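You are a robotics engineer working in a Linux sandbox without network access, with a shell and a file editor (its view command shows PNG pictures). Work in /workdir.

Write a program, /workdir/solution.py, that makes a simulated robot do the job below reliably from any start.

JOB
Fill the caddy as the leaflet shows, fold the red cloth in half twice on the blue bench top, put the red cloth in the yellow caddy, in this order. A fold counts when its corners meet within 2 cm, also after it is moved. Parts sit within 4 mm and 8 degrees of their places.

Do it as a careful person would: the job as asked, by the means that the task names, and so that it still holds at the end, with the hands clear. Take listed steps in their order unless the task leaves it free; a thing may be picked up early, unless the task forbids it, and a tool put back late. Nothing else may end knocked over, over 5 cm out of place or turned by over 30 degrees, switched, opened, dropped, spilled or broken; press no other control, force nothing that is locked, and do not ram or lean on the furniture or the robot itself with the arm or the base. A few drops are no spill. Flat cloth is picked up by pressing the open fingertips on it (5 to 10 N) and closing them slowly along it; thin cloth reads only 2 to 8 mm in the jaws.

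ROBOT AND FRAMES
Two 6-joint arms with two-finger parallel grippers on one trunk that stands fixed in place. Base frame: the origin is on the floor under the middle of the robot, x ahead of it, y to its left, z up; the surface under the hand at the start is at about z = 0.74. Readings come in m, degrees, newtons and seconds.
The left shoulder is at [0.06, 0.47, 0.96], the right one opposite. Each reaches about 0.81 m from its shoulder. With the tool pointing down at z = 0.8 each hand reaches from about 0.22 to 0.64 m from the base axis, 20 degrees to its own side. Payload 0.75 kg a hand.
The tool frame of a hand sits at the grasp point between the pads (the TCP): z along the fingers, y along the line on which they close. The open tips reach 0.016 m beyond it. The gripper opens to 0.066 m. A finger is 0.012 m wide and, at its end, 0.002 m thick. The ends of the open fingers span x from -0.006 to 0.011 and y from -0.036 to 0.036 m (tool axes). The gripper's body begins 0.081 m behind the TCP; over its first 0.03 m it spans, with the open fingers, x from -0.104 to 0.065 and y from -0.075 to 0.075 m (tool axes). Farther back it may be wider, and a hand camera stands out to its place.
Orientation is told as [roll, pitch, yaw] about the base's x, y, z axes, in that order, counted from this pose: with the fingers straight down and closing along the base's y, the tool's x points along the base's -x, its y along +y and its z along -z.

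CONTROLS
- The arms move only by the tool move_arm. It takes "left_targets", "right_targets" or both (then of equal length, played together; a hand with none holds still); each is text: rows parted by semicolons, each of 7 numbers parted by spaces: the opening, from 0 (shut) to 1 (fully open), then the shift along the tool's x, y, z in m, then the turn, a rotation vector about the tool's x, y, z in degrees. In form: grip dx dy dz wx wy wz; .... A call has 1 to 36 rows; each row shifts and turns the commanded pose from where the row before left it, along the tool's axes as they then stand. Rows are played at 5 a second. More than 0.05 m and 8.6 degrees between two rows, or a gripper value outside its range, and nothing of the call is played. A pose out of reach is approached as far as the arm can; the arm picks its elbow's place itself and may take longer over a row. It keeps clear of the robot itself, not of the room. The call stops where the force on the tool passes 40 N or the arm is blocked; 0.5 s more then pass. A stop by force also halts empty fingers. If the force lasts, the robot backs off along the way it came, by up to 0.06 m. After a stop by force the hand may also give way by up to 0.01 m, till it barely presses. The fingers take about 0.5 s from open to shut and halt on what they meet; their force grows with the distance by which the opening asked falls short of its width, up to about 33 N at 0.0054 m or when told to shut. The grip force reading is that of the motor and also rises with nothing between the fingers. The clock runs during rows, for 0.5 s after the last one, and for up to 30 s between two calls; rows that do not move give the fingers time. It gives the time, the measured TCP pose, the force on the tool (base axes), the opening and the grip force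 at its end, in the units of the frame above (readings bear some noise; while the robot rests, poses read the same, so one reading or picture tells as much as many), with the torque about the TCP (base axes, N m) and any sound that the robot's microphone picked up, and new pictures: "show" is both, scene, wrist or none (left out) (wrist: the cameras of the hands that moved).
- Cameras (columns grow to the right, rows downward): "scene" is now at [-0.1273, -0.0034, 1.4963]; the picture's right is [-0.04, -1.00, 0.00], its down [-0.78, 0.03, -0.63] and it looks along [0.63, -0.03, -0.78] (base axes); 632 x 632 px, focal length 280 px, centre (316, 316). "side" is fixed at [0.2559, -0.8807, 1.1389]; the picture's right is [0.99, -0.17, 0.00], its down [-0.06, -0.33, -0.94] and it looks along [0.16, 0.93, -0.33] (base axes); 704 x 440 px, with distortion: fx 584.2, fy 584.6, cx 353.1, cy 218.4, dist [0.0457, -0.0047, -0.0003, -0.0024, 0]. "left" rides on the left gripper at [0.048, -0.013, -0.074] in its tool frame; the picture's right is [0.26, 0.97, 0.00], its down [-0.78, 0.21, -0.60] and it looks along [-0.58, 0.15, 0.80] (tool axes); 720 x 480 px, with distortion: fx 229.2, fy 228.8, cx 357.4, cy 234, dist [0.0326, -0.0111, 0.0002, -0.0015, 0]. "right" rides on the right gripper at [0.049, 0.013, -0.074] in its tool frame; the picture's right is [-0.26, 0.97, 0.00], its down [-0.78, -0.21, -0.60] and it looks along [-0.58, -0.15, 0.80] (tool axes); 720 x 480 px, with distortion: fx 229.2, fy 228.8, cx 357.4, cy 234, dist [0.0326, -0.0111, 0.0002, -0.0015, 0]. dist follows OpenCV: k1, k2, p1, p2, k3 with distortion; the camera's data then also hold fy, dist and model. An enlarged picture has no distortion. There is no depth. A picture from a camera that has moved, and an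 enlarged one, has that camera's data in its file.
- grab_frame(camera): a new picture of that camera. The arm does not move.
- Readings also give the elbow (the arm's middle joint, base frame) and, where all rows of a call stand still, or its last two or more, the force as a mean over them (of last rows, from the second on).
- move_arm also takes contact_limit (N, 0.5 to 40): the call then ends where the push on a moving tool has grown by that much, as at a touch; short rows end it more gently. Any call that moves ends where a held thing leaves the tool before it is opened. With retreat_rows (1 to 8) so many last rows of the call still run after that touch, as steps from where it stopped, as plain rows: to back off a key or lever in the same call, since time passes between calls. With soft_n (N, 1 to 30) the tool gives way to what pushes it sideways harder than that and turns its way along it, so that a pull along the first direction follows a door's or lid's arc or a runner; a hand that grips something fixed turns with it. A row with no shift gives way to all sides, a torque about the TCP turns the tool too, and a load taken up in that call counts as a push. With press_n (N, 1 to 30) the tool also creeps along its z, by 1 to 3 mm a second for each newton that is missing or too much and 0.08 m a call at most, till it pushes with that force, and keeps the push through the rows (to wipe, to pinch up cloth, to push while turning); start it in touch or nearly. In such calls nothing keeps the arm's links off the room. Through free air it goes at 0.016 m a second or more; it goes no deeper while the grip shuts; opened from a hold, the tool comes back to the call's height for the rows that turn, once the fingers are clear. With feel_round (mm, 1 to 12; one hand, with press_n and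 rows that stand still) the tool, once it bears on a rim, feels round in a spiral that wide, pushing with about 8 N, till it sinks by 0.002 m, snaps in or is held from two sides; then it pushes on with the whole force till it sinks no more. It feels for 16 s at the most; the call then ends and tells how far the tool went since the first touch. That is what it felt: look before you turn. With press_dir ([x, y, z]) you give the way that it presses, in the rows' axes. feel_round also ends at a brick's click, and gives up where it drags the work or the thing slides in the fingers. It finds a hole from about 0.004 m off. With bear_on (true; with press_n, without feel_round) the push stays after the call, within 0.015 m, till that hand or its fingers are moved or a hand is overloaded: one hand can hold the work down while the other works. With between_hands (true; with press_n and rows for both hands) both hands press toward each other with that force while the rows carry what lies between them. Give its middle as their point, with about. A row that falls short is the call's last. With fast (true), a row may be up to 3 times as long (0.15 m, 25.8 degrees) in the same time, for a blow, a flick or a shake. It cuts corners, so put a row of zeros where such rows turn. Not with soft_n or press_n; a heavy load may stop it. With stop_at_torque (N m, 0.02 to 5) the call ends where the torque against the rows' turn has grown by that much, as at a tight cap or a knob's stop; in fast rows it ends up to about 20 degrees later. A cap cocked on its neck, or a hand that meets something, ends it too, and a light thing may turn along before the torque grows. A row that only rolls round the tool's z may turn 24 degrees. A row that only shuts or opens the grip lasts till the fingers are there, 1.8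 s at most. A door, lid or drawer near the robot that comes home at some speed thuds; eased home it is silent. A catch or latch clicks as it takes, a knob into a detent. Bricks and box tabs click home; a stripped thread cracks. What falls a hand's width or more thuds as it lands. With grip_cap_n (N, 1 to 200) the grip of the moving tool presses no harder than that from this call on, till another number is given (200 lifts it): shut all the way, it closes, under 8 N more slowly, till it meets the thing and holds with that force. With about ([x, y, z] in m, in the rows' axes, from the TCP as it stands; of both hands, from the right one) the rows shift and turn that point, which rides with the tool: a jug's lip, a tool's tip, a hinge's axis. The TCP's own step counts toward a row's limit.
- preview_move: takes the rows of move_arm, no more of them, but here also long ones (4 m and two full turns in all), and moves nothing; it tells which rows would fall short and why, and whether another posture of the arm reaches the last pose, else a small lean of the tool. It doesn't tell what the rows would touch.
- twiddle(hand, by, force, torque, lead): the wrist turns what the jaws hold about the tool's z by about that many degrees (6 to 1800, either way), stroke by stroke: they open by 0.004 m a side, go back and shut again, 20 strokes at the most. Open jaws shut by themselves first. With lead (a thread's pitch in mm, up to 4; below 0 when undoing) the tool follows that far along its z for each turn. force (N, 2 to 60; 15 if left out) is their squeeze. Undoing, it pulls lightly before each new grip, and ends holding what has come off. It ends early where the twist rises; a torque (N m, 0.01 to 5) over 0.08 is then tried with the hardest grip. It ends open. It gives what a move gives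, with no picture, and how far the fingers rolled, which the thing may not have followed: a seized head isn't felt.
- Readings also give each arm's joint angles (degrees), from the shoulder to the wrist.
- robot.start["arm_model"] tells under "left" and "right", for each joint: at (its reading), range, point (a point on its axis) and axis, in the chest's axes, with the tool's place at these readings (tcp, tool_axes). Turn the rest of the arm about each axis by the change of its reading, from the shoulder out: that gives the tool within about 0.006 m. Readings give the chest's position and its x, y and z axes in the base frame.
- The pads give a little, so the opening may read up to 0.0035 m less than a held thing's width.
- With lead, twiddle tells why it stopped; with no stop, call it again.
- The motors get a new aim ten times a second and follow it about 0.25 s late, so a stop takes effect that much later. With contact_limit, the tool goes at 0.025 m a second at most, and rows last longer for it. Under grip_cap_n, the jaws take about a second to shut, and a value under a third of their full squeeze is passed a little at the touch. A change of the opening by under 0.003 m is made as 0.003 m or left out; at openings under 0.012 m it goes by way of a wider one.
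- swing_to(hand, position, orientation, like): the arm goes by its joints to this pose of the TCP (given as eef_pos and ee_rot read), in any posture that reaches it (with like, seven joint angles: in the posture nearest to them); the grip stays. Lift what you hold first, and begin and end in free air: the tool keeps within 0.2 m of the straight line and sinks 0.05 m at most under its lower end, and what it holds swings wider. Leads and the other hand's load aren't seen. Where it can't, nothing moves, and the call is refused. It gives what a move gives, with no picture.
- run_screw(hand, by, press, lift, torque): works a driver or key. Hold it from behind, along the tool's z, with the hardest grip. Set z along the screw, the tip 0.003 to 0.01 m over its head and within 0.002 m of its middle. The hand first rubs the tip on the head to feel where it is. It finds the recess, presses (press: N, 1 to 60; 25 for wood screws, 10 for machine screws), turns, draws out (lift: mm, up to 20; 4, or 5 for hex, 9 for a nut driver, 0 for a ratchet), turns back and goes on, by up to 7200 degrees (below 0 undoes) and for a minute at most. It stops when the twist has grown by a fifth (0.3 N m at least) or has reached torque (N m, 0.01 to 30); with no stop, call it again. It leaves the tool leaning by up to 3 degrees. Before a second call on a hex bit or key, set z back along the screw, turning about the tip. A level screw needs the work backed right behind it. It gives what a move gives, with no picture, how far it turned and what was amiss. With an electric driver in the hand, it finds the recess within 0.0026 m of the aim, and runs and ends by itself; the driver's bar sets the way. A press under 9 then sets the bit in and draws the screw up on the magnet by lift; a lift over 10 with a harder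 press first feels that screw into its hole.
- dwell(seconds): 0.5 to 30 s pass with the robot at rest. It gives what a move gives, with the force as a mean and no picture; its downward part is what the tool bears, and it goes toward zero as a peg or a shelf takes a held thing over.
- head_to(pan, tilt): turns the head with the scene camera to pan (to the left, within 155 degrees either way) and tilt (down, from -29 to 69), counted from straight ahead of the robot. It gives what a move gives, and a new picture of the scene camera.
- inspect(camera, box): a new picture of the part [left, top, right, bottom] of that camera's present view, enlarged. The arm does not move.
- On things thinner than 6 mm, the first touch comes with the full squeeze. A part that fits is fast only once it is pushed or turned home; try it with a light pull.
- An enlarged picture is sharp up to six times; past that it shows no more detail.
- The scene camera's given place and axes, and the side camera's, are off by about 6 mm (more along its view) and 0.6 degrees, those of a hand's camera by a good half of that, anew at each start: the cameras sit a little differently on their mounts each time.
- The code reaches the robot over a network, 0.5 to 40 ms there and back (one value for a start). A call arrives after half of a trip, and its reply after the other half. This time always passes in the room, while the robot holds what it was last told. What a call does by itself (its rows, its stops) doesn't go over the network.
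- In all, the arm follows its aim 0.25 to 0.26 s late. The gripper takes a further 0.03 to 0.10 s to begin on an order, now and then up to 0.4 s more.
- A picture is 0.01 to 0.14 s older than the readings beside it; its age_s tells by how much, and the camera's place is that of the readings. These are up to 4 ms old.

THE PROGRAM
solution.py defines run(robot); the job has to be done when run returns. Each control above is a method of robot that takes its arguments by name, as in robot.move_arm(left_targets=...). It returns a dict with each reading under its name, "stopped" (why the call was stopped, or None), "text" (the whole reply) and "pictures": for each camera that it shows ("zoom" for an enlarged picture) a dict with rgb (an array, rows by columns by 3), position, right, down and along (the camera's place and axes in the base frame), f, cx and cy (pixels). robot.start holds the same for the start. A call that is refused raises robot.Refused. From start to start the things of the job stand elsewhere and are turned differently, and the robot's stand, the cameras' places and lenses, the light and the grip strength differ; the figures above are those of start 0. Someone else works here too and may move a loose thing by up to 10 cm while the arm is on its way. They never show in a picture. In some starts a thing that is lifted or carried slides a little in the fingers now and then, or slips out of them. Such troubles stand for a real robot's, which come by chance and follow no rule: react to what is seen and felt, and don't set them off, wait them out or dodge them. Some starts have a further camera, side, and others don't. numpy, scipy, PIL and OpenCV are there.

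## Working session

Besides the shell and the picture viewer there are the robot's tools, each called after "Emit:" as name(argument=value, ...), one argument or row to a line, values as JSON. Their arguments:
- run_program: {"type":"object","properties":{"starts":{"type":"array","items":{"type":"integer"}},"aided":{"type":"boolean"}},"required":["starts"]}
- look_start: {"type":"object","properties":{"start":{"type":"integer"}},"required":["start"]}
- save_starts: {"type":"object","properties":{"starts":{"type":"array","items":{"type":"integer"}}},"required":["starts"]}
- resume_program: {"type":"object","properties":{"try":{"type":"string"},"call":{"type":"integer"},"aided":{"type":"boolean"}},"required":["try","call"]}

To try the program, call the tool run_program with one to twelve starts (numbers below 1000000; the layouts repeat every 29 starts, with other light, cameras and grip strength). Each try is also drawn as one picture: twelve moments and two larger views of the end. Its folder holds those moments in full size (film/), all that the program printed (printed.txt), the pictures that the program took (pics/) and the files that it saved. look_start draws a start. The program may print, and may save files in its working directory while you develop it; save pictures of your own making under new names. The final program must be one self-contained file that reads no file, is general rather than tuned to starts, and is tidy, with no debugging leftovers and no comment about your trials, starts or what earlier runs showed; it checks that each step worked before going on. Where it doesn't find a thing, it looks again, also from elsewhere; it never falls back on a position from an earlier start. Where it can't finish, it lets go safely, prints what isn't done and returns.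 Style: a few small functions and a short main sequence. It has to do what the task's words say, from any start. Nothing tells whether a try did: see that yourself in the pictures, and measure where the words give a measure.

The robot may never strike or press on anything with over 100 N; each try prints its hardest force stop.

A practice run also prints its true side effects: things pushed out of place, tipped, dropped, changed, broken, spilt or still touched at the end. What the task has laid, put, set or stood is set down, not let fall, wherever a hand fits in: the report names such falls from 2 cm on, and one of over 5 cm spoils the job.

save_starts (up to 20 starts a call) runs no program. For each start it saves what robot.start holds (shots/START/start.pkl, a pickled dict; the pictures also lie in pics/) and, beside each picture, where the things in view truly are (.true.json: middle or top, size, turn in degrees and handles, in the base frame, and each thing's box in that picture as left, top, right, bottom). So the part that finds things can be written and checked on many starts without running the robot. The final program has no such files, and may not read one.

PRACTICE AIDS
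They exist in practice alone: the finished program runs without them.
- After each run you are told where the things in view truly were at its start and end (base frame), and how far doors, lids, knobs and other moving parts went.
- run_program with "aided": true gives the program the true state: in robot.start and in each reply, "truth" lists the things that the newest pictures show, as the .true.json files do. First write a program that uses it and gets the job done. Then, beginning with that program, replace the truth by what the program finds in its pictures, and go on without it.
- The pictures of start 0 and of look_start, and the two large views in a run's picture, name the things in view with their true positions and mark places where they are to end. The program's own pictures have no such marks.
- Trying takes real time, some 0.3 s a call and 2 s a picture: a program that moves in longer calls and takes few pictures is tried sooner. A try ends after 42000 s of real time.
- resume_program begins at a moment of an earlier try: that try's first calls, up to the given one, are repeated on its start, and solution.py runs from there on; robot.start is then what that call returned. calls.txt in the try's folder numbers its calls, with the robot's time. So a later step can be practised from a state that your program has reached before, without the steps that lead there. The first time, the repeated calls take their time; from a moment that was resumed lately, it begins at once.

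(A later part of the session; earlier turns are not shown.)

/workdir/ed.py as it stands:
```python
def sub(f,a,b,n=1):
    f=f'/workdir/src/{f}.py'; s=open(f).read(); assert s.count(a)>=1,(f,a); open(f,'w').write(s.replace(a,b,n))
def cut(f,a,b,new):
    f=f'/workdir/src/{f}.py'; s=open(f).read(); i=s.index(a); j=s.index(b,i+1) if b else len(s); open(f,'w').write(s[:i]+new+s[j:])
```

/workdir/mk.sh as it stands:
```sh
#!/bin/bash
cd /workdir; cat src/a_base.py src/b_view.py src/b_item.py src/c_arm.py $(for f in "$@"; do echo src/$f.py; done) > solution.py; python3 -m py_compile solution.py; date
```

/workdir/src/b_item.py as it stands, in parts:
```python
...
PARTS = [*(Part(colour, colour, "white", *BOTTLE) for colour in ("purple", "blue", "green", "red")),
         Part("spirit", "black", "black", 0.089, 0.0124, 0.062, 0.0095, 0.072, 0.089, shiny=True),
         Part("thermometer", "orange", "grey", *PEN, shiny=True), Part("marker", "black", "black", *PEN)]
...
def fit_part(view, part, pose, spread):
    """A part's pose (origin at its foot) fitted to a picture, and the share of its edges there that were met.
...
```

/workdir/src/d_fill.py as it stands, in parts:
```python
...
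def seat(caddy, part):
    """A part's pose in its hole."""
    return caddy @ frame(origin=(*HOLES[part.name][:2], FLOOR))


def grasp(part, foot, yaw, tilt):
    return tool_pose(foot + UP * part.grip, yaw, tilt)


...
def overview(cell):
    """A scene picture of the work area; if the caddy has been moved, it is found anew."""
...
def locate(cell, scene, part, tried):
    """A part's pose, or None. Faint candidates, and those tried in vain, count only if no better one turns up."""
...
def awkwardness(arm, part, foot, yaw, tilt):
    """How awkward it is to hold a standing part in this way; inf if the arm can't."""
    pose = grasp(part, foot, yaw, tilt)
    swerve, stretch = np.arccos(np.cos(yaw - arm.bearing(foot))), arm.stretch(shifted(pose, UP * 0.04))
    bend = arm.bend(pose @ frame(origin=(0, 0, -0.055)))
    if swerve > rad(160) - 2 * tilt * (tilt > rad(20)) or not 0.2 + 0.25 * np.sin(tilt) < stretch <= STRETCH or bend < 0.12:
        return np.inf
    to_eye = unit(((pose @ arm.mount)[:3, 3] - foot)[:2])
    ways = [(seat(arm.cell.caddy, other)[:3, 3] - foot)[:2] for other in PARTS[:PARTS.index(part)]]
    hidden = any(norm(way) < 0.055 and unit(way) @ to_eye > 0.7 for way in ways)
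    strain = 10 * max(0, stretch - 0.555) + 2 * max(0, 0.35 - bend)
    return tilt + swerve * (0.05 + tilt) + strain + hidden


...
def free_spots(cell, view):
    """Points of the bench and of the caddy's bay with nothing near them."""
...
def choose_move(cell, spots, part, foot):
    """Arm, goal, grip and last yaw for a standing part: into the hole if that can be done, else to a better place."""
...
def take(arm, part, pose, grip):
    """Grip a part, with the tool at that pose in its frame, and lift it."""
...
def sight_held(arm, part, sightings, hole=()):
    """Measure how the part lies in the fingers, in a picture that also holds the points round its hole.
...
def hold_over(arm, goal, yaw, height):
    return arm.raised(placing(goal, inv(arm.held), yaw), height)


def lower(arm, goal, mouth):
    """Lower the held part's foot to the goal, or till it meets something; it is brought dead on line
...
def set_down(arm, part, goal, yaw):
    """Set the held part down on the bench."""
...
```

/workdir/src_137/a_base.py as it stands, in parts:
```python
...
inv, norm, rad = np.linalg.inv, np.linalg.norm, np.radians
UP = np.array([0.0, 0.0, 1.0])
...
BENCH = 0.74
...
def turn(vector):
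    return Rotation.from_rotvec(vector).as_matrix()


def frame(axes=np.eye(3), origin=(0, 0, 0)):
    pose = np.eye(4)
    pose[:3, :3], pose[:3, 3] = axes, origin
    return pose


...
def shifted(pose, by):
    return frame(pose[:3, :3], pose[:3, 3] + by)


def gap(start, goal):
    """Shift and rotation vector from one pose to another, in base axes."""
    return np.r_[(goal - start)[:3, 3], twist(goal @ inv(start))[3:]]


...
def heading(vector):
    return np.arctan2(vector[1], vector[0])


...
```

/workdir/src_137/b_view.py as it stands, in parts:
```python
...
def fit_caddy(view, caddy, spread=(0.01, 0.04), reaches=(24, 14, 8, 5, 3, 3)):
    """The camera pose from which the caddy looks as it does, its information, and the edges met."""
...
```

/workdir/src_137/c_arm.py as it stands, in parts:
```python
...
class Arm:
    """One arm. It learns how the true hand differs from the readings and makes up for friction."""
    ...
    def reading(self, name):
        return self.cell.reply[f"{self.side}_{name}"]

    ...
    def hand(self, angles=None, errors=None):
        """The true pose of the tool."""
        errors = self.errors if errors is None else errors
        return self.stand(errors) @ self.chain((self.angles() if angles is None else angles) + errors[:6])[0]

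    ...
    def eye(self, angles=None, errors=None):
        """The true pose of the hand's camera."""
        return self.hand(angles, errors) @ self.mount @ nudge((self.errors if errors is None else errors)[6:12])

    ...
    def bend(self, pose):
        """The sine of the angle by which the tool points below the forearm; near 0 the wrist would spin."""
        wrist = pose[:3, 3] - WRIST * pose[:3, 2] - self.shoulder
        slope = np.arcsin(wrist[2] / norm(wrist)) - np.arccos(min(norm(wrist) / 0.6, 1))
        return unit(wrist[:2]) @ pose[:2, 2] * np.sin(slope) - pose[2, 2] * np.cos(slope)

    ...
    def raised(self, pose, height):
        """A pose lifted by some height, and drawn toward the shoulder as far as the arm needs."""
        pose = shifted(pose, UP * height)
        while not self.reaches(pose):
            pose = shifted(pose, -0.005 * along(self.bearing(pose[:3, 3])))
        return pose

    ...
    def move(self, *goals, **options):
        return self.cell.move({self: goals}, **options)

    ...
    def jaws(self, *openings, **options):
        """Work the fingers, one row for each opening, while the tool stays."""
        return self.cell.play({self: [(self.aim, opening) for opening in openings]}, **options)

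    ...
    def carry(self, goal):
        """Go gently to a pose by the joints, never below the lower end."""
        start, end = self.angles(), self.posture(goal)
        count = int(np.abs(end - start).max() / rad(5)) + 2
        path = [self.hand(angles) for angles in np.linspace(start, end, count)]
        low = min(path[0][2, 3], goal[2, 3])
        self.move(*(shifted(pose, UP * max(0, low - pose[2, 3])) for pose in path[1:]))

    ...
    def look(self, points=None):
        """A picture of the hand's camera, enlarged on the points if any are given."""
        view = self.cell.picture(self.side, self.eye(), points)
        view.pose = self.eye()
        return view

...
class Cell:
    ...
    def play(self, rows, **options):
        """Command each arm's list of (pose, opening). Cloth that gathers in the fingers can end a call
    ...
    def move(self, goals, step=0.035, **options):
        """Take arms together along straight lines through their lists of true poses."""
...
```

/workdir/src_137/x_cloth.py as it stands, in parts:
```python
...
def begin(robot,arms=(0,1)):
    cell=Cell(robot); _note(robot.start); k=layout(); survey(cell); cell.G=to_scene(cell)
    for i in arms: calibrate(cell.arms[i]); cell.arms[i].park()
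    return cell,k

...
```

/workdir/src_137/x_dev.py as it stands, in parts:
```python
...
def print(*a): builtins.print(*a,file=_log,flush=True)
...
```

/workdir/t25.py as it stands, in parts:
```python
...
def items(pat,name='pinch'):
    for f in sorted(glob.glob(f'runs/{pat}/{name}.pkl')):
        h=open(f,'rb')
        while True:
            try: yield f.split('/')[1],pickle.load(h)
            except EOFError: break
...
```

View /workdir/v/a.png

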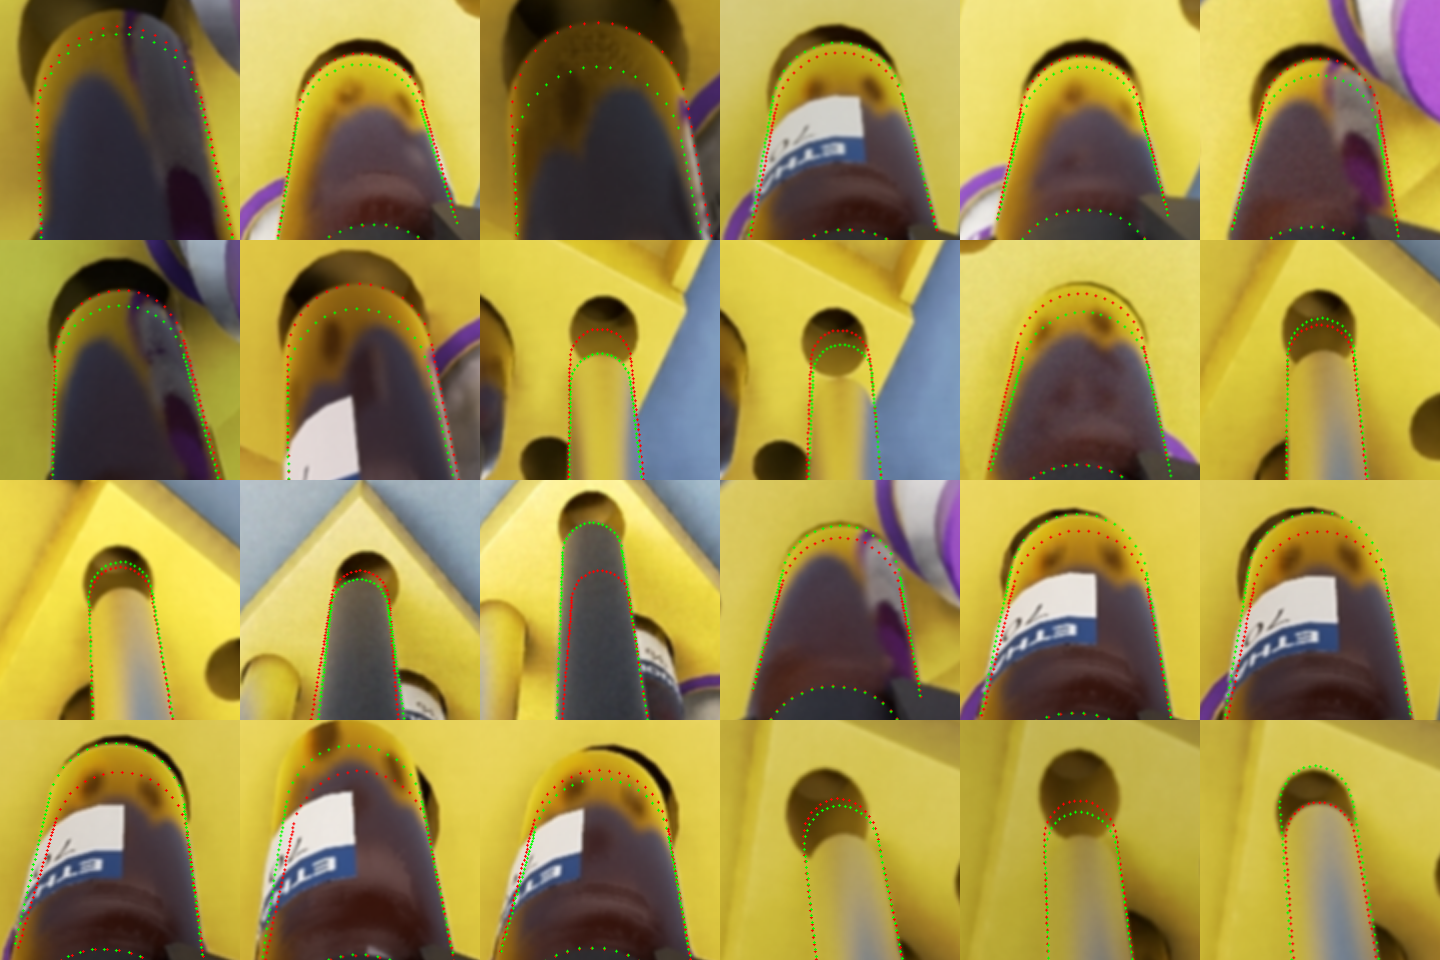

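Emit:
resume_program(
  try="138_start279",
  call=334,
  aided=true,
)

```text
start 279: the program ran to its end; ended at 366 s after 3 calls; force stops 0; side effects: none; picture: runs/140_start279/film.png
truly, at the start (base frame, m): red capped bottle middle [0.262, -0.442, 0.782], turned -156.0 degrees; green capped bottle middle [0.267, -0.274, 0.782], turned 77.0 degrees; blue capped bottle middle [0.276, -0.057, 0.782], turned 17.0 degrees; purple capped bottle middle [0.418, -0.019, 0.782], turned -122.0 degrees; small spirit bottle middle [0.265, -0.355, 0.785], turned -49.0 degrees; thermometer case middle [0.607, 0.036, 0.807], turned -89.0 degrees; black labelling marker middle [0.605, 0.084, 0.807], turned -89.0 degrees; red cloth middle [0.407, 0.264, 0.741], its own corners [[0.26, 0.468, 0.741], [0.247, 0.086, 0.742], [0.545, 0.067, 0.741], [0.558, 0.448, 0.741]], 100% lying open; blue bench top top [0.56, 0.105, 0.74], turned -90.0 degrees; yellow caddy top [0.531, -0.277, 0.745], turned 139.0 degrees; yellow caddy middle [0.51, -0.259, 0.757], turned 139.0 degrees
truly, at the end (base frame, m): red capped bottle middle [0.498, -0.119, 0.787], turned -147.0 degrees; green capped bottle middle [0.468, -0.154, 0.787], turned 56.0 degrees; blue capped bottle middle [0.437, -0.19, 0.787], turned -25.0 degrees; purple capped bottle middle [0.406, -0.226, 0.787], turned -132.0 degrees; small spirit bottle middle [0.382, -0.255, 0.789], turned -50.0 degrees; thermometer case middle [0.377, -0.288, 0.807], turned -118.0 degrees; black labelling marker middle [0.101, -0.183, 0.053], turned 166.0 degrees; red cloth middle [0.407, 0.264, 0.741], its own corners [[0.26, 0.468, 0.741], [0.247, 0.086, 0.742], [0.545, 0.067, 0.741], [0.558, 0.448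, 0.741]], 100% lying open; blue bench top top [0.56, 0.105, 0.74], turned -90.0 degrees; yellow caddy top [0.531, -0.277, 0.745], turned 139.0 degrees; yellow caddy middle [0.51, -0.259, 0.757], turned 139.0 degrees; pen stand middle [0.605, 0.06, 0.755], turned -88.0 degrees; blue cool pack middle [0.31, -0.905, 0.748], turned -6.0 degrees
time_s: 365.5
left_eef_pos: [0.4098, -0.0619, 0.9456]
left_ee_rot: [-1.3, -25.4, -58.2]
left_force: [-0.6, 2.3, -7.2]
left_torque: [-0.23, -0.13, 0.04]
left_finger_gap: 0.0429
left_gripper_force: 0.1
left_joint angles: [56.0, 44.1, 0.0, 47.5, 2.4, 63.2, -3.1]
left_elbow: [0.2009, 0.262, 1.1339]
right_eef_pos: [0.2761, -0.6226, 1.0847]
right_ee_rot: [3.1, -1.8, -37.5]
right_force: [2.5, -2.0, -0.8]
right_torque: [0.0, -0.1, 0.0]
right_finger_gap: 0.0259
right_gripper_force: 0.0
right_joint angles: [-37.5, -18.9, 0.0, 104.9, 3.1, 92.3, 0.0]
right_elbow: [0.027, -0.4449, 1.263]
left joints allow 
start None [([0.101, -0.183, 0.053], 89, 166.0)]
s None [([0.101, -0.183, 0.053], 89, 166.0)]
s None [([0.101, -0.183, 0.053], 89, 166.0)]
```

```bash
cd /workdir && cat > solution.py <<'EOF'
def run(robot):
    def show(tag,c='left'):
        r=robot.grab_frame(camera=c); t=[t for t in r['truth'] if 'marker' in t['name']]
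        print(tag,[(x['centre'],x['tilt'],x['yaw']) for x in t])
    for i in range(5): show('start')
    r=robot.move_arm(left_targets=';'.join(['0.65 -0.0075 0 -0.013 0 0 0']*2)); print(r['left_eef_pos']); show('up')
    r=robot.move_arm(left_targets=';'.join(['0.65 -0.0075 0 -0.013 0 0 0']*4)); print(r['left_eef_pos']); show('up')
EOF
```

```text
(no output)
```

Emit:
resume_program(
  try="138_start279",
  call=333,
  aided=true,
)

```text
start 279: the program ran to its end; ended at 366 s after 9 calls; force stops 0; side effects: none; picture: runs/141_start279/film.png
truly, at the start (base frame, m): red capped bottle middle [0.262, -0.442, 0.782], turned -156.0 degrees; green capped bottle middle [0.267, -0.274, 0.782], turned 77.0 degrees; blue capped bottle middle [0.276, -0.057, 0.782], turned 17.0 degrees; purple capped bottle middle [0.418, -0.019, 0.782], turned -122.0 degrees; small spirit bottle middle [0.265, -0.355, 0.785], turned -49.0 degrees; thermometer case middle [0.607, 0.036, 0.807], turned -89.0 degrees; black labelling marker middle [0.605, 0.084, 0.807], turned -89.0 degrees; red cloth middle [0.407, 0.264, 0.741], its own corners [[0.26, 0.468, 0.741], [0.247, 0.086, 0.742], [0.545, 0.067, 0.741], [0.558, 0.448, 0.741]], 100% lying open; blue bench top top [0.56, 0.105, 0.74], turned -90.0 degrees; yellow caddy top [0.531, -0.277, 0.745], turned 139.0 degrees; yellow caddy middle [0.51, -0.259, 0.757], turned 139.0 degrees
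truly, at the end (base frame, m): red capped bottle middle [0.498, -0.119, 0.787], turned -147.0 degrees; green capped bottle middle [0.468, -0.154, 0.787], turned 56.0 degrees; blue capped bottle middle [0.437, -0.19, 0.787], turned -25.0 degrees; purple capped bottle middle [0.406, -0.226, 0.787], turned -132.0 degrees; small spirit bottle middle [0.382, -0.255, 0.789], turned -50.0 degrees; thermometer case middle [0.377, -0.288, 0.807], turned -118.0 degrees; black labelling marker middle [0.098, -0.184, 0.053], turned -6.0 degrees; red cloth middle [0.407, 0.264, 0.741], its own corners [[0.26, 0.468, 0.741], [0.247, 0.086, 0.742], [0.545, 0.067, 0.741], [0.558, 0.448, 0.741]], 100% lying open; blue bench top top [0.56, 0.105, 0.74], turned -90.0 degrees; yellow caddy top [0.531, -0.277, 0.745], turned 139.0 degrees; yellow caddy middle [0.51, -0.259, 0.757], turned 139.0 degrees; pen stand middle [0.605, 0.06, 0.755], turned -88.0 degrees; blue cool pack middle [0.31, -0.905, 0.748], turned -6.0 degrees
start [([0.383, -0.121, 0.751], 86, 176.0)]
start [([0.367, -0.119, 0.751], 86, -157.0)]
start [([0.356, -0.118, 0.751], 86, -5.0)]
start [([0.348, -0.117, 0.749], 88, -3.0)]
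start [([0.335, -0.115, 0.749], 88, 173.0)]
[0.4054, -0.0584, 0.8614]
up [([0.17, -0.084, 0.645], 134, -17.0)]
[0.4095, -0.0639, 0.9134]
up [([0.098, -0.184, 0.053], 89, -6.0)]
```

```bash
cd /workdir && cat > src/m1.py <<'EOF'
_creep=Arm.creep
def probe(arm,part,tag):
    H=arm.hand(); v=arm.look(); eye,_,met=fit_caddy(v,arm.cell.caddy,(0.005,0.03),(8,5,3,3)); Y=frame(turn(UP*(heading(H[:,1])-np.pi/2)))[:3,:3]
    pose,sh=fit_part(v,part,H@arm.held,(.003,.003,.004,.02,.02)); T=eye@inv(v.pose); t=TRUTH[N[part.name]]
    print('  P',tag,met.sum(),'hand off',((T@H-H)[:3,3]@Y*1e3).round(1),(gap(H,T@H)[3:]@Y*57.3).round(1),'est tilt',((H@arm.held)[:3,2]@Y*57.3).round(1)[:2],'fit',(pose[:3,2]@Y*57.3).round(1)[:2],'vis',((T@pose)[:3,2]@Y*57.3).round(1)[:2],'footz',round(((H@arm.held)[2,3]-BENCH)*1e3,1),t['tilt'],t['centre'])
def creep(self,p,s):
    r=_creep(self,p,s); probe(self,PARTS[6],'c'); return r
Arm.creep=creep
@guarded
def run(robot):
    cell,k=begin(robot); part=PARTS[6]
    view=overview(cell); pose=locate(cell,view,part,[]); spots=free_spots(cell,view)
    arm,goal,grip,yaw=choose_move(cell,spots,part,pose[:3,3]); print('plan',k,arm.side,goal[:3,3],np.degrees([np.arccos(-grip[2,2]),yaw]))
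    take(arm,part,pose,grip)
    global let_go
    lg=let_go
    def let_go(arm,room):
        probe(arm,part,'eased'); arm.jaws(*np.minimum((np.r_[0.003, 0.007, room] + arm.reading("finger_gap")) / 0.066, 1))
        for i in range(4): probe(arm,part,'open')
        lg(arm,.008)
    set_down(arm,part,goal,yaw)
EOF
python3 - <<'EOF'
from ed import *
sub('d_fill','''    bend = arm.bend(pose @ frame(origin=(0, 0, -0.055)))
''','''    bend = arm.bend(pose)
''')
sub('d_fill','or bend < 0.12:','or bend < 0.2:')
EOF
./mk.sh d_fill x_dev x_dev2 m1
```

```text
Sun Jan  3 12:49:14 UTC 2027
```

Emit:
run_program(
  starts=[279,271,276,275],
  aided=true,
)

```text
start 279: the program ran to its end; ended at 78 s after 81 calls; force stops 0; side effects: none; picture: runs/142_start279/film.png
truly, at the start (base frame, m): red capped bottle middle [0.262, -0.442, 0.782], turned -156.0 degrees; green capped bottle middle [0.267, -0.274, 0.782], turned 77.0 degrees; blue capped bottle middle [0.276, -0.057, 0.782], turned 17.0 degrees; purple capped bottle middle [0.418, -0.019, 0.782], turned -122.0 degrees; small spirit bottle middle [0.265, -0.355, 0.785], turned -49.0 degrees; thermometer case middle [0.607, 0.036, 0.807], turned -89.0 degrees; black labelling marker middle [0.605, 0.084, 0.807], turned -89.0 degrees; red cloth middle [0.407, 0.264, 0.741], its own corners [[0.26, 0.468, 0.741], [0.247, 0.086, 0.742], [0.545, 0.067, 0.741], [0.558, 0.448, 0.741]], 100% lying open; blue bench top top [0.56, 0.105, 0.74], turned -90.0 degrees; yellow caddy top [0.531, -0.277, 0.745], turned 139.0 degrees; yellow caddy middle [0.51, -0.259, 0.757], turned 139.0 degrees
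truly, at the end (base frame, m): red capped bottle middle [0.262, -0.442, 0.782], turned -156.0 degrees; green capped bottle middle [0.267, -0.274, 0.782], turned 77.0 degrees; blue capped bottle middle [0.276, -0.057, 0.782], turned 17.0 degrees; purple capped bottle middle [0.418, -0.019, 0.782], turned -122.0 degrees; small spirit bottle middle [0.265, -0.355, 0.785], turned -49.0 degrees; thermometer case middle [0.607, 0.036, 0.807], turned -89.0 degrees; black labelling marker middle [0.401, -0.067, 0.803], turned -118.0 degrees; red cloth middle [0.407, 0.264, 0.741], its own corners [[0.26, 0.468, 0.741], [0.247, 0.086, 0.742], [0.545, 0.067, 0.741], [0.558, 0.448, 0.741]], 100% lying open; blue bench top top [0.56, 0.105, 0.74], turned -90.0 degrees; yellow caddy top [0.531, -0.277, 0.745], turned 139.0 degrees; yellow caddy middle [0.51, -0.259, 0.757], turned 139.0 degrees; pen stand middle [0.606, 0.06, 0.755], turned -89.0 degrees; blue cool pack middle [0.31, -0.905, 0.748], turned -6.0 degrees

start 271: the program ran to its end; ended at 69 s after 67 calls; force stops 0; side effects: none; picture: runs/142_start271/film.png
truly, at the start (base frame, m): red capped bottle middle [0.289, -0.432, 0.782], turned -123.0 degrees; green capped bottle middle [0.248, -0.049, 0.782], turned 91.0 degrees; blue capped bottle middle [0.25, -0.113, 0.782], turned 57.0 degrees; purple capped bottle middle [0.268, -0.302, 0.782], turned 114.0 degrees; small spirit bottle middle [0.303, -0.028, 0.785], turned 63.0 degrees; thermometer case middle [0.599, -0.004, 0.807], turned -94.0 degrees; black labelling marker middle [0.602, 0.044, 0.807], turned -94.0 degrees; red cloth middle [0.41, 0.204, 0.741], its own corners [[0.246, 0.395, 0.741], [0.266, 0.012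, 0.742], [0.565, 0.019, 0.741], [0.545, 0.401, 0.741]], 100% lying open; blue bench top top [0.56, 0.105, 0.74], turned -90.0 degrees; yellow caddy top [0.455, -0.172, 0.745], turned -90.0 degrees; yellow caddy middle [0.455, -0.2, 0.757], turned -90.0 degrees; pen stand middle [0.601, 0.02, 0.755], turned -94.0 degrees
truly, at the end (base frame, m): red capped bottle middle [0.289, -0.432, 0.782], turned -123.0 degrees; green capped bottle middle [0.248, -0.049, 0.782], turned 91.0 degrees; blue capped bottle middle [0.25, -0.113, 0.782], turned 57.0 degrees; purple capped bottle middle [0.268, -0.302, 0.782], turned 114.0 degrees; small spirit bottle middle [0.303, -0.028, 0.785], turned 63.0 degrees; thermometer case middle [0.599, -0.004, 0.807], turned -93.0 degrees; black labelling marker middle [0.374, -0.111, 0.808], turned -114.0 degrees; red cloth middle [0.41, 0.204, 0.741], its own corners [[0.246, 0.395, 0.741], [0.266, 0.012, 0.742], [0.565, 0.019, 0.741], [0.545, 0.401, 0.741]], 100% lying open; blue bench top top [0.56, 0.105, 0.74], turned -90.0 degrees; yellow caddy top [0.455, -0.172, 0.745], turned -90.0 degrees; yellow caddy middle [0.455, -0.2, 0.757], turned -90.0 degrees; pen stand middle [0.6, 0.02, 0.755], turned -93.0 degrees; blue cool pack middle [0.31, -0.905, 0.748], turned -6.0 degrees

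start 276: the program ran to its end; ended at 68 s after 69 calls; force stops 0; side effects: none; picture: runs/142_start276/film.png
truly, at the start (base frame, m): red capped bottle middle [0.269, -0.39, 0.782], turned 78.0 degrees; green capped bottle middle [0.504, -0.156, 0.782], turned 27.0 degrees; blue capped bottle middle [0.258, -0.124, 0.782], turned -127.0 degrees; purple capped bottle middle [0.266, -0.27, 0.782], turned -100.0 degrees; small spirit bottle middle [0.333, -0.142, 0.785], turned -177.0 degrees; thermometer case middle [0.601, -0.099, 0.807], turned -97.0 degrees; black labelling marker middle [0.606, -0.051, 0.807], turned -97.0 degrees; red cloth middle [0.405, 0.165, 0.741], its own corners [[0.226, 0.342, 0.741], [0.277, -0.037, 0.742], [0.574, -0.007, 0.741], [0.524, 0.372, 0.741]], 100% lying open; blue bench top top [0.56, 0.005, 0.74], turned -90.0 degrees; yellow caddy top [0.47, -0.416, 0.745], turned 52.0 degrees; yellow caddy middle [0.487, -0.394, 0.757], turned 52.0 degrees; pen stand middle [0.603, -0.075, 0.755], turned -97.0 degrees
truly, at the end (base frame, m): red capped bottle middle [0.269, -0.39, 0.782], turned 78.0 degrees; green capped bottle middle [0.504, -0.156, 0.782], turned 27.0 degrees; blue capped bottle middle [0.258, -0.124, 0.782], turned -127.0 degrees; purple capped bottle middle [0.266, -0.27, 0.782], turned -100.0 degrees; small spirit bottle middle [0.333, -0.142, 0.785], turned -177.0 degrees; thermometer case middle [0.6, -0.098, 0.807], turned -96.0 degrees; black labelling marker middle [0.454, -0.126, 0.803], turned -97.0 degrees; red cloth middle [0.405, 0.165, 0.741], its own corners [[0.226, 0.342, 0.741], [0.277, -0.037, 0.742], [0.574, -0.007, 0.741], [0.524, 0.372, 0.741]], 100%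 lying open; blue bench top top [0.56, 0.005, 0.74], turned -90.0 degrees; yellow caddy top [0.47, -0.416, 0.745], turned 52.0 degrees; pen stand middle [0.603, -0.075, 0.755], turned -96.0 degrees; yellow caddy middle [0.487, -0.394, 0.757], turned 52.0 degrees; leaflet middle [0.771, 0.074, 0.873], turned -85.0 degrees

start 275: the program ran to its end; ended at 68 s after 67 calls; force stops 0; side effects: none; picture: runs/142_start275/film.png
truly, at the start (base frame, m): red capped bottle middle [0.285, -0.339, 0.782], turned -99.0 degrees; green capped bottle middle [0.22, -0.378, 0.782], turned 176.0 degrees; blue capped bottle middle [0.285, -0.238, 0.782], turned -159.0 degrees; purple capped bottle middle [0.408, -0.484, 0.782], turned 85.0 degrees; small spirit bottle middle [0.252, -0.16, 0.785], turned 67.0 degrees; thermometer case middle [0.606, -0.09, 0.807], turned -92.0 degrees; black labelling marker middle [0.608, -0.042, 0.807], turned -92.0 degrees; red cloth middle [0.387, 0.146, 0.741], its own corners [[0.242, 0.352, 0.741], [0.225, -0.03, 0.742], [0.523, -0.053, 0.741], [0.54, 0.328, 0.741]], 100% lying open; blue bench top top [0.56, 0.005, 0.74], turned -90.0 degrees; yellow caddy top [0.455, -0.272, 0.745], turned -90.0 degrees; yellow caddy middle [0.455, -0.3, 0.757], turned -90.0 degrees; pen stand middle [0.607, -0.066, 0.755], turned -92.0 degrees; leaflet middle [0.76, 0.035, 0.873], turned -87.0 degrees
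truly, at the end (base frame, m): red capped bottle middle [0.285, -0.339, 0.782], turned -99.0 degrees; green capped bottle middle [0.22, -0.378, 0.782], turned 176.0 degrees; blue capped bottle middle [0.285, -0.238, 0.782], turned -159.0 degrees; purple capped bottle middle [0.408, -0.484, 0.782], turned 85.0 degrees; small spirit bottle middle [0.252, -0.16, 0.785], turned 67.0 degrees; thermometer case middle [0.606, -0.09, 0.807], turned -91.0 degrees; black labelling marker middle [0.534, -0.214, 0.808], turned -101.0 degrees; red cloth middle [0.387, 0.146, 0.741], its own corners [[0.242, 0.352, 0.741], [0.225, -0.03, 0.742], [0.523, -0.053, 0.741], [0.54, 0.328, 0.741]], 100% lying open; blue bench top top [0.56, 0.005, 0.74], turned -90.0 degrees; yellow caddy top [0.455, -0.272, 0.745], turned -90.0 degrees; yellow caddy middle [0.455, -0.3, 0.757], turned -90.0 degrees; pen stand middle [0.607, -0.066, 0.755], turned -92.0 degrees; leaflet middle [0.76, 0.035, 0.873], turned -87.0 degrees
```

```bash
cd /workdir && for d in runs/142_*; do echo $d; grep -E "^plan|  P |Trace|Troub" $d/log.txt | sed -E 's/ +/ /g' | cut -c1-200; done
```

```text
runs/142_start271
plan 10 left [ 0.381 -0.11 0.745] [ 38. 300.]
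 P c 108 hand off [-2.2 -2.3 0.3] [-0. 0. -0.2] est tilt [0. 0.] fit [-0.5 -0.1] vis [-0.5 -0.1] footz 17.2 1 [0.373, -0.11, 0.818]
 P c 109 hand off [-2.5 -2.2 -0. ] [-0. -0. -0.3] est tilt [0.1 0. ] fit [-0.5 -0.2] vis [-0.5 -0.2] footz 14.6 1 [0.373, -0.11, 0.815]
 P c 114 hand off [-2.9 -2.3 -0.3] [ 0.1 -0.2 -0.3] est tilt [ 0.2 -0. ] fit [-0.3 -0.1] vis [-0.6 -0.2] footz 11.9 1 [0.373, -0.11, 0.812]
 P c 107 hand off [-2.8 -2.5 -0.5] [ 0. -0.2 -0.3] est tilt [0. 0.] fit [-0.6 -0.1] vis [-0.8 -0.2] footz 11.7 1 [0.374, -0.11, 0.812]
 P c 113 hand off [-2.8 -2.1 0.3] [ 0. -0.3 -0.3] est tilt [0.1 0. ] fit [-0.5 -0.1] vis [-0.8 -0.1] footz 8.9 1 [0.374, -0.11, 0.809]
 P c 105 hand off [-2.8 -2.1 -0.2] [-0. -0. -0.3] est tilt [-0.2 0. ] fit [-0.6 0.1] vis [-0.6 0.1] footz 9.3 1 [0.374, -0.112, 0.81]
 P c 113 hand off [-2.6 -2.9 -0.1] [ 0. -0.1 -0.3] est tilt [-0.3 -0. ] fit [-0.8 -0.1] vis [-1. -0.1] footz 7.4 1 [0.374, -0.111, 0.808]
 P c 110 hand off [-2.5 -2.2 0.3] [-0.1 0.1 -0.2] est tilt [-0.4 -0. ] fit [-1. -0.3] vis [-0.9 -0.2] footz 7.0 1 [0.374, -0.111, 0.808]
 P eased 111 hand off [-2.4 -2.2 0.1] [-0.1 0. -0.3] est tilt [-0.2 -0.2] fit [ 0. -0.2] vis [ 0. -0.1] footz 7.0 0 [0.374, -0.111, 0.808]
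 P open 131 hand off [-2.5 -2.2 -0.4] [ 0.1 0.1 -0.3] est tilt [ 0.2 -0. ] fit [-0. -0.8] vis [ 0.1 -0.9] footz 5.1 0 [0.373, -0.111, 0.808]
 P open 130 hand off [-2.5 -2.3 -0.3] [ 0.1 0. -0.3] est tilt [ 0.2 -0. ] fit [ 0.1 -0.4] vis [ 0.2 -0.5] footz 5.1 0 [0.374, -0.111, 0.808]
 P open 132 hand off [-2.3 -2.1 0. ] [ 0. 0.1 -0.3] est tilt [ 0.2 -0. ] fit [-0.5 -0.8] vis [-0.3 -0.8] footz 5.1 0 [0.374, -0.111, 0.808]
 P open 130 hand off [-2.3 -2.4 -0.3] [ 0.1 0.1 -0.3] est tilt [ 0.2 -0. ] fit [-0.6 -0.7] vis [-0.5 -0.8] footz 5.1 0 [0.374, -0.111, 0.808]
runs/142_start275
plan 14 right [ 0.526 -0.216 0.745] [34. 30.]
 P c 37 hand off [-0.6 -1.6 -0.5] [-0.2 0.1 -0.3] est tilt [-0.2 -0.3] fit [-0. -0.3] vis [ 0.1 -0.1] footz 15.8 0 [0.536, -0.213, 0.816]
 P c 37 hand off [-0.7 -1.9 -0.6] [-0.2 0. -0.3] est tilt [-0.1 -0.4] fit [ 0.6 -0.7] vis [ 0.6 -0.5] footz 13.7 1 [0.536, -0.213, 0.814]
 P c 37 hand off [-0.7 -1.9 -0.6] [-0.2 0. -0.3] est tilt [-0.1 -0.4] fit [-0.5 -0.7] vis [-0.5 -0.4] footz 12.4 1 [0.535, -0.213, 0.813]
 P c 36 hand off [-0.6 -1.9 -0.5] [-0.2 -0. -0.3] est tilt [ 0.1 -0.4] fit [ 0.5 -0.7] vis [ 0.5 -0.5] footz 8.6 1 [0.535, -0.213, 0.809]
 P c 37 hand off [-0.7 -1.9 -0.6] [-0.2 0.1 -0.3] est tilt [ 0.1 -0.4] fit [ 0.2 -0.6] vis [ 0.2 -0.4] footz 7.0 1 [0.535, -0.214, 0.808]
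 P c 36 hand off [-0.9 -1.8 -0.9] [-0.2 0.1 -0.3] est tilt [-0.2 -0.4] fit [ 0.2 -0.7] vis [ 0.4 -0.5] footz 7.2 1 [0.536, -0.214, 0.808]
 P c 36 hand off [-0.8 -2. -0.8] [-0.2 0. -0.3] est tilt [-0.5 -0.3] fit [ 1.1 -0.6] vis [ 1.1 -0.4] footz 7.2 2 [0.537, -0.213, 0.808]
 P c 36 hand off [-0.9 -2.2 -0.8] [-0.1 0. -0.5] est tilt [-0.8 -0.1] fit [ 0.2 -0.2] vis [ 0.3 -0.1] footz 7.2 2 [0.537, -0.213, 0.808]
 P eased 36 hand off [-0.9 -1.8 -0.8] [-0.2 0. -0.2] est tilt [-0.8 -0.1] fit [ 0.4 -0.3] vis [ 0.4 -0.1] footz 7.2 2 [0.537, -0.213, 0.808]
 P open 36 hand off [-0.7 -2. -0.7] [-0.3 0.1 -0.4] est tilt [-0.5 0.1] fit [-0.6 0.1] vis [-0.5 0.4] footz 5.9 1 [0.533, -0.214, 0.808]
 P open 36 hand off [-0.8 -2. -0.8] [-0.2 0.1 -0.3] est tilt [-0.5 0.1] fit [-0.3 0.1] vis [-0.2 0.3] footz 5.9 2 [0.537, -0.213, 0.808]
 P open 36 hand off [-0.8 -2. -0.8] [-0.3 0.2 -0.4] est tilt [-0.5 0.1] fit [-0.9 0. ] vis [-0.8 0.3] footz 5.9 0 [0.534, -0.214, 0.808]
 P open 36 hand off [-0.9 -2. -1. ] [-0.2 0.1 -0.3] est tilt [-0.5 0.1] fit [ 0. -0.1] vis [0.2 0.1] footz 5.9 2 [0.533, -0.215, 0.808]
runs/142_start276
plan 15 right [ 0.46 -0.12 0.74] [38. 40.]
 P c 24 hand off [-1.1 1.2 -1.8] [0.3 0.4 0.3] est tilt [ 0.1 -0.1] fit [ 0.2 -0.3] vis [ 0.6 -0.6] footz 12.6 1 [0.454, -0.125, 0.814]
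 P c 25 hand off [-1.7 1.8 -0.7] [0.4 0.3 0.4] est tilt [ 0.2 -0.1] fit [ 0. -0.2] vis [ 0.3 -0.7] footz 9.4 1 [0.453, -0.125, 0.811]
 P c 24 hand off [-1.6 1.9 -0.8] [0.4 0.3 0.3] est tilt [ 0.1 -0.1] fit [-0.1 -0.2] vis [ 0.2 -0.6] footz 7.2 1 [0.454, -0.125, 0.809]
 P c 23 hand off [-1.6 1.9 -0.9] [0.4 0.3 0.3] est tilt [-0. -0.2] fit [-0.3 -0.3] vis [-0. -0.8] footz 6.4 1 [0.454, -0.125, 0.808]
 P c 28 hand off [-2.1 2.4 -0.2] [0.3 0.1 0.3] est tilt [ 0.5 -0.2] fit [ 0.6 -0.3] vis [ 0.7 -0.6] footz 3.0 1 [0.453, -0.126, 0.804]
 P c 30 hand off [-2. 2.5 -0.3] [0.4 0.2 0.3] est tilt [ 0.7 -0.2] fit [ 0.8 -0.3] vis [ 1. -0.6] footz 1.2 1 [0.453, -0.127, 0.803]
 P c 23 hand off [-2.1 2.3 -0.5] [0.3 0.3 0.3] est tilt [-0.2 -0.2] fit [ 0.7 -0.5] vis [ 1. -0.9] footz 1.2 1 [0.455, -0.125, 0.803]
 P c 22 hand off [-2. 2.1 -0.6] [0.4 0.3 0.3] est tilt [-0.3 -0.1] fit [ 0.2 -0.3] vis [ 0.5 -0.7] footz 1.1 1 [0.455, -0.125, 0.803]
 P c 23 hand off [-2. 2.1 -0.6] [0.4 0.2 0.3] est tilt [-0.2 -0.2] fit [ 0.2 -0.2] vis [ 0.4 -0.6] footz 1.1 1 [0.455, -0.125, 0.803]
 P eased 24 hand off [-1.9 2.3 -0.8] [0.3 0.2 0.3] est tilt [-0.1 -0.1] fit [ 0.3 -0.2] vis [ 0.6 -0.5] footz 1.1 1 [0.455, -0.125, 0.803]
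 P open 28 hand off [-2. 2.4 -0.4] [0.3 0.2 0.3] est tilt [ 0.9 -0.1] fit [-0.6 -0.6] vis [-0.4 -0.9] footz -4.9 1 [0.453, -0.126, 0.803]
 P open 28 hand off [-2. 2.3 -0.6] [0.3 0.1 0.3] est tilt [ 0.9 -0.1] fit [0.4 0.1] vis [ 0.5 -0.2] footz -4.9 2 [0.452, -0.126, 0.803]
 P open 28 hand off [-2.1 2.2 -0.4] [0.4 0.1 0.3] est tilt [ 0.9 -0.1] fit [ 0.3 -0.3] vis [ 0.4 -0.7] footz -4.9 1 [0.453, -0.125, 0.803]
 P open 28 hand off [-2.2 2.4 -0.6] [0.3 0.1 0.3] est tilt [ 0.9 -0.1] fit [ 0.3 -1. ] vis [ 0.4 -1.2] footz -4.9 1 [0.454, -0.126, 0.803]
runs/142_start279
plan 18 left [ 0.4 -0.06 0.74] [ 28. 300.]
 P c 198 hand off [1.7 0.9 0.7] [-0.2 0. -0.2] est tilt [-0.2 0.1] fit [-0.1 0. ] vis [-0.1 0.2] footz 13.8 1 [0.403, -0.068, 0.817]
 P c 192 hand off [1.5 0.8 0.5] [-0.2 -0. -0.2] est tilt [0.2 0. ] fit [1. 0.1] vis [1. 0.3] footz 12.4 2 [0.403, -0.066, 0.815]
 P c 187 hand off [1.9 0.8 0.5] [-0.2 0. -0.2] est tilt [0.3 0. ] fit [1.3 0.1] vis [1.4 0.3] footz 10.9 2 [0.403, -0.067, 0.814]
 P c 196 hand off [1.8 0.5 0.8] [-0.2 -0. -0.2] est tilt [-0.1 -0.1] fit [0.7 0. ] vis [0.7 0.2] footz 10.3 1 [0.404, -0.069, 0.813]
 P c 193 hand off [1.6 0.5 0.9] [-0.2 0. -0.1] est tilt [-0. 0.1] fit [0.8 0.2] vis [0.8 0.4] footz 9.7 2 [0.403, -0.069, 0.813]
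 P c 175 hand off [1.5 0.4 1. ] [-0.2 0.1 -0.1] est tilt [1.2 0.2] fit [1.5 0.3] vis [1.6 0.4] footz 5.7 3 [0.4, -0.065, 0.809]
 P c 185 hand off [1.6 0.8 0.8] [-0.3 0. -0.2] est tilt [-0. 0.] fit [0.8 0.1] vis [0.8 0.4] footz 7.3 2 [0.404, -0.069, 0.81]
 P c 186 hand off [1.8 1. 0.4] [-0.2 0. -0.2] est tilt [0.2 0. ] fit [1.1 0.2] vis [1.1 0.5] footz 6.1 2 [0.404, -0.067, 0.809]
 P c 179 hand off [1.7 0.5 1. ] [-0.2 0.1 -0.1] est tilt [0.5 0. ] fit [0.8 0.1] vis [0.9 0.3] footz 5.1 2 [0.403, -0.067, 0.808]
 P c 173 hand off [1.8 0.4 0.7] [-0.2 0.1 -0.1] est tilt [ 0.6 -0.1] fit [0.9 0. ] vis [1. 0.2] footz 3.0 2 [0.403, -0.067, 0.806]
 P c 170 hand off [1.8 0.6 0.9] [-0.2 0.1 -0.1] est tilt [ 0.8 -0.1] fit [ 0.6 -0.1] vis [0.6 0.1] footz 1.1 2 [0.402, -0.067, 0.804]
 P c 172 hand off [1.8 0.3 0.9] [-0.1 0.2 -0. ] est tilt [ 0.3 -0.1] fit [ 0.7 -0.1] vis [0.9 0. ] footz 0.6 2 [0.404, -0.069, 0.803]
 P c 170 hand off [1.5 0.3 1. ] [-0.2 0.2 -0.1] est tilt [0.4 0. ] fit [ 0.8 -0. ] vis [1. 0.1] footz 0.1 2 [0.403, -0.069, 0.803]
 P c 167 hand off [1.5 0.4 1. ] [-0.1 0.1 -0.1] est tilt [0.3 0.2] fit [0.7 0.1] vis [0.8 0.2] footz -0.3 2 [0.403, -0.069, 0.803]
 P c 168 hand off [1.5 0.6 1. ] [-0.2 0.1 -0.2] est tilt [0.5 0.2] fit [1.2 0.4] vis [1.2 0.5] footz -0.3 2 [0.403, -0.068, 0.803]
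 P eased 172 hand off [1.5 0.5 1. ] [-0.2 0.1 -0.2] est tilt [0.6 0.1] fit [0.7 0.3] vis [0.8 0.5] footz -0.3 2 [0.403, -0.068, 0.803]
 P open 130 hand off [1.6 0.7 0.9] [-0.2 0.1 -0.2] est tilt [0.6 0.1] fit [-0.6 -1.3] vis [-0.5 -1.1] footz -0.4 2 [0.399, -0.066, 0.803]
 P open 131 hand off [1.5 0.8 1. ] [-0.2 0.1 -0.2] est tilt [0.6 0.1] fit [-0.6 -0.4] vis [-0.5 -0.2] footz -0.4 2 [0.4, -0.066, 0.803]
 P open 130 hand off [1.6 0.7 1. ] [-0.2 0.1 -0.2] est tilt [0.6 0.1] fit [0.1 1.1] vis [0.2 1.3] footz -0.4 1 [0.402, -0.067, 0.803]
 P open 130 hand off [1.6 0.7 1. ] [-0.2 0.1 -0.2] est tilt [0.6 0.1] fit [-0.4 1.4] vis [-0.3 1.6] footz -0.4 2 [0.403, -0.066, 0.803]
```

```bash
cd /workdir && cat > st10.py <<'EOF'
import glob,re,collections,numpy as np
R=[]
for d in sorted(glob.glob('runs/1[1-9][0-9]_*/log.txt')):
    n=d.split('/')[1]
    if n[:3] not in '115 117 121 134 136 137 138': continue
    cur=[]
    for l in open(d):
        if l.startswith('plan'): cur=[]; side=l.split()[1][0]; t=re.findall(r'\[ *(-?\d+)',l)[1]
        if l.startswith('held '): cur.append((int(l.split()[1]),[float(x) for x in re.search(r'foot \[(.*?)\]',l)[1].split()],[float(x) for x in re.search(r'cap \[(.*?)\]',l)[1].split()],[float(x) for x in re.search(r'\[(.*?)\]',l)[1].split()]))
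        if l.startswith(('stood th','stood ma')) and len(cur)==2: R.append((n,l.split()[1][:2],side,t,cur[0][0],cur[1][0],int(l.split()[-1][:-1]),np.hypot(*cur[0][3][3:5]),cur[1][2]))
for k in ('th','ma'):
    Q=[r for r in R if r[1]==k]
    print(k,len(Q),[sorted(collections.Counter(r[i] for r in Q).items()) for i in (4,5,6)])
for r in R:
    if max(r[4:7])>=2: print(r[:7],round(r[7],1),r[8])
EOF
python3 st10.py
```

```text
th 46 [[(0, 8), (1, 33), (2, 2), (7, 1), (8, 1), (9, 1)], [(0, 11), (1, 33), (2, 2)], [(0, 7), (1, 24), (2, 15)]]
ma 61 [[(0, 11), (1, 42), (2, 4), (3, 1), (4, 1), (5, 1), (6, 1)], [(0, 24), (1, 37)], [(0, 10), (1, 36), (2, 11), (3, 4)]]
('115_start159', 'ma', 'r', '36', 1, 0, 3) 1.9 [2.5, 0.3, -1.1]
('115_start163', 'th', 'l', '40', 1, 1, 2) 1.5 [-1.1, -0.1, -0.6]
('115_start163', 'ma', 'l', '26', 3, 1, 2) 2.8 [4.7, -0.2, 2.4]
('115_start170', 'th', 'r', '38', 1, 1, 2) 1.3 [-1.1, 0.1, 1.1]
('115_start170', 'ma', 'l', '42', 0, 0, 2) 0.7 [1.5, -0.2, -1.6]
('117_start159', 'ma', 'r', '36', 2, 0, 1) 1.8 [4.9, 0.2, -2.1]
('117_start162', 'th', 'l', '44', 7, 1, 1) 1.3 [-0.4, -0.4, -2.5]
('117_start172', 'th', 'l', '40', 1, 1, 2) 1.6 [-1.7, -0.7, 0.4]
('117_start177', 'ma', 'l', '32', 2, 0, 3) 2.7 [7.3, 0.0, -2.0]
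('117_start182', 'th', 'l', '44', 1, 1, 2) 0.1 [2.3, -0.0, 0.7]
('117_start187', 'th', 'l', '46', 8, 1, 0) 2.7 [9.5, -0.2, 6.8]
('117_start187', 'ma', 'l', '36', 2, 0, 2) 2.7 [-0.0, 0.3, 1.9]
('121_start188', 'ma', 'r', '38', 2, 0, 1) 2.1 [4.0, 0.5, -2.9]
('121_start201', 'th', 'l', '44', 1, 1, 2) 1.7 [3.5, -0.6, -1.2]
('121_start204', 'ma', 'l', '38', 1, 1, 2) 2.2 [3.7, -0.2, -1.4]
('121_start213', 'ma', 'l', '40', 1, 1, 3) 1.4 [2.2, -0.2, -1.3]
('121_start216', 'ma', 'l', '36', 1, 0, 2) 1.1 [3.6, -0.3, -2.6]
('121_start223', 'th', 'r', '36', 1, 1, 2) 1.6 [5.3, 0.1, 0.9]
('121_start225', 'ma', 'r', '38', 5, 1, 2) 2.8 [9.3, 0.0, 5.6]
('134_start242', 'th', 'r', '44', 1, 1, 2) 0.8 [1.7, 0.3, 2.2]
('134_start245', 'th', 'l', '50', 9, 1, 1) 2.6 [11.7, -0.4, 6.0]
('134_start245', 'ma', 'l', '40', 4, 1, 1) 3.9 [2.9, 0.4, -1.0]
('134_start246', 'ma', 'r', '36', 1, 1, 2) 1.8 [2.1, 0.5, -1.6]
('134_start250', 'th', 'l', '42', 1, 0, 2) 1.1 [4.8, -0.2, 2.7]
('136_start243', 'ma', 'l', '40', 1, 1, 2) 1.7 [3.1, 0.1, -2.4]
('136_start251', 'ma', 'r', '38', 1, 1, 3) 1.2 [1.1, 0.5, -2.2]
('136_start252', 'th', 'r', '32', 1, 1, 2) 1.3 [3.2, 0.3, 0.5]
('136_start255', 'ma', 'r', '40', 1, 1, 2) 1.7 [2.5, 0.5, -1.3]
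('136_start259', 'th', 'l', '38', 2, 1, 1) 1.9 [0.0, -0.6, -3.1]
('137_start262', 'th', 'l', '38', 2, 0, 1) 1.6 [2.8, -0.3, -0.9]
('137_start264', 'th', 'l', '46', 1, 1, 2) 1.1 [1.8, -0.2, 1.2]
('137_start267', 'th', 'r', '32', 1, 1, 2) 1.9 [4.3, 0.5, 1.0]
('137_start269', 'th', 'l', '44', 1, 2, 2) 1.9 [0.3, 0.4, 1.4]
('137_start271', 'th', 'r', '44', 1, 1, 2) 1.3 [1.0, 0.0, 3.1]
('138_start272', 'th', 'r', '42', 1, 2, 2) 1.9 [0.5, -0.1, 2.5]
('138_start276', 'ma', 'r', '36', 1, 1, 2) 1.5 [2.0, -0.0, -4.1]
('138_start278', 'ma', 'l', '30', 6, 0, 1) 3.2 [2.0, 0.1, -1.0]
('138_start279', 'th', 'l', '36', 0, 1, 2) 1.8 [2.1, -0.4, 0.6]
('138_start279', 'ma', 'l', '30', 1, 1, 2) 2.1 [3.3, -0.2, -0.9]
```

```bash
cd /workdir && grep -h -B1 -E "^(stood|eased)" runs/1{21,34,36,37,38}_*/log.txt | grep "  low" | sed -E 's/.*low \[([^]]*)\].*/\1/' | awk '{print int($3-20+100.5)-100}' | sort -n | uniq -c | tr '\n' ';'; cat > src/m2.py <<'EOF'
def down(arm,part,goal,yaw,var):
    arm.carry(hold_over(arm, goal, yaw, CARRY))
    sightings = [(arm.held, 1)]
    for height in (0.06, 0.03):
        arm.move(hold_over(arm, goal, yaw, height), step=0.015)
        sight_held(arm, part, sightings)
    arm.move(hold_over(arm, goal, yaw, 0.014), step=0.015)
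    z=lambda:(arm.hand()@arm.held-goal)[2,3]
    if var==0:
        _, light = lower(arm, frame(origin=(*(arm.hand() @ arm.held)[:2, 3], goal[2, 3] - 0.02)), -1)
        arm.cell.play({arm: [(light, arm.grip)]})
    if var==1:
        arm.move(hold_over(arm, goal, yaw, 0.006), step=0.004)
        z0,aim=z(),arm.aim
        for d in np.arange(1,13)*.002:
            arm.cell.play({arm:[(shifted(aim,-UP*d),0)]})
            if z()-(z0-d)>.0035: break
    if var>=2:
        arm.move(hold_over(arm, goal, yaw, 0.006), step=0.004)
        arm.cell.play({arm:[(shifted(arm.aim,-UP*(z()-(.003 if var==3 else 0))*s),0) for s in (.4,.7,1)]})
    def tr():
        arm.look(); t=TRUTH[N[part.name]]; return t['tilt'],np.array(t['centre'])
    z1=z(); t0,c0=tr(); est=np.degrees(np.arccos((arm.hand()@arm.held)[2,2]))
    arm.jaws(*np.minimum((np.r_[0.003, 0.007, .028] + arm.reading("finger_gap")) / 0.066, 1))
    T=[tr() for i in range(4)]
    print('VAR',var,part.name[:2],arm.side[0],'z',round(z1*1e3,1),round(z()*1e3,1),'drop',round((c0-T[-1][1])[2]*1e3),'est',round(est,1),'tilt',t0,'wob',*[t for t,_ in T])
    foot=(arm.hand()@arm.held)[:3,3]; arm.held, hand = None, arm.hand()
    arm.move(arm.raised(hand, 0.035), arm.raised(hand, 0.09), step=0.015)
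    return frame(origin=(*foot[:2],goal[2,3]))
@guarded
def run(robot):
    cell,k=begin(robot); part=PARTS[5+k%2]
    view=overview(cell); pose=locate(cell,view,part,[]); spots=free_spots(cell,view)
    arm,goal,grip,yaw=choose_move(cell,spots,part,pose[:3,3])
    if np.allclose(goal,seat(cell.caddy,part)):
        part=PARTS[6]; pose=locate(cell,view,part,[]); arm,goal,grip,yaw=choose_move(cell,spots,part,pose[:3,3])
    tilt=np.arccos(-grip[2,2]); print('plan',k,arm.side,goal[:3,3],np.degrees([tilt,yaw]))
    for i in range(8):
        take(arm,part,pose,grip)
        pose,grip=down(arm,part,goal,yaw,(i+k)%4),grasp(part,0,yaw,tilt)
EOF
./mk.sh d_fill x_dev x_dev2 m2
```

```text
      1 -2;      7 -1;     25 0;     28 1;     18 2;      6 3;      1 7;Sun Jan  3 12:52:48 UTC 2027
```

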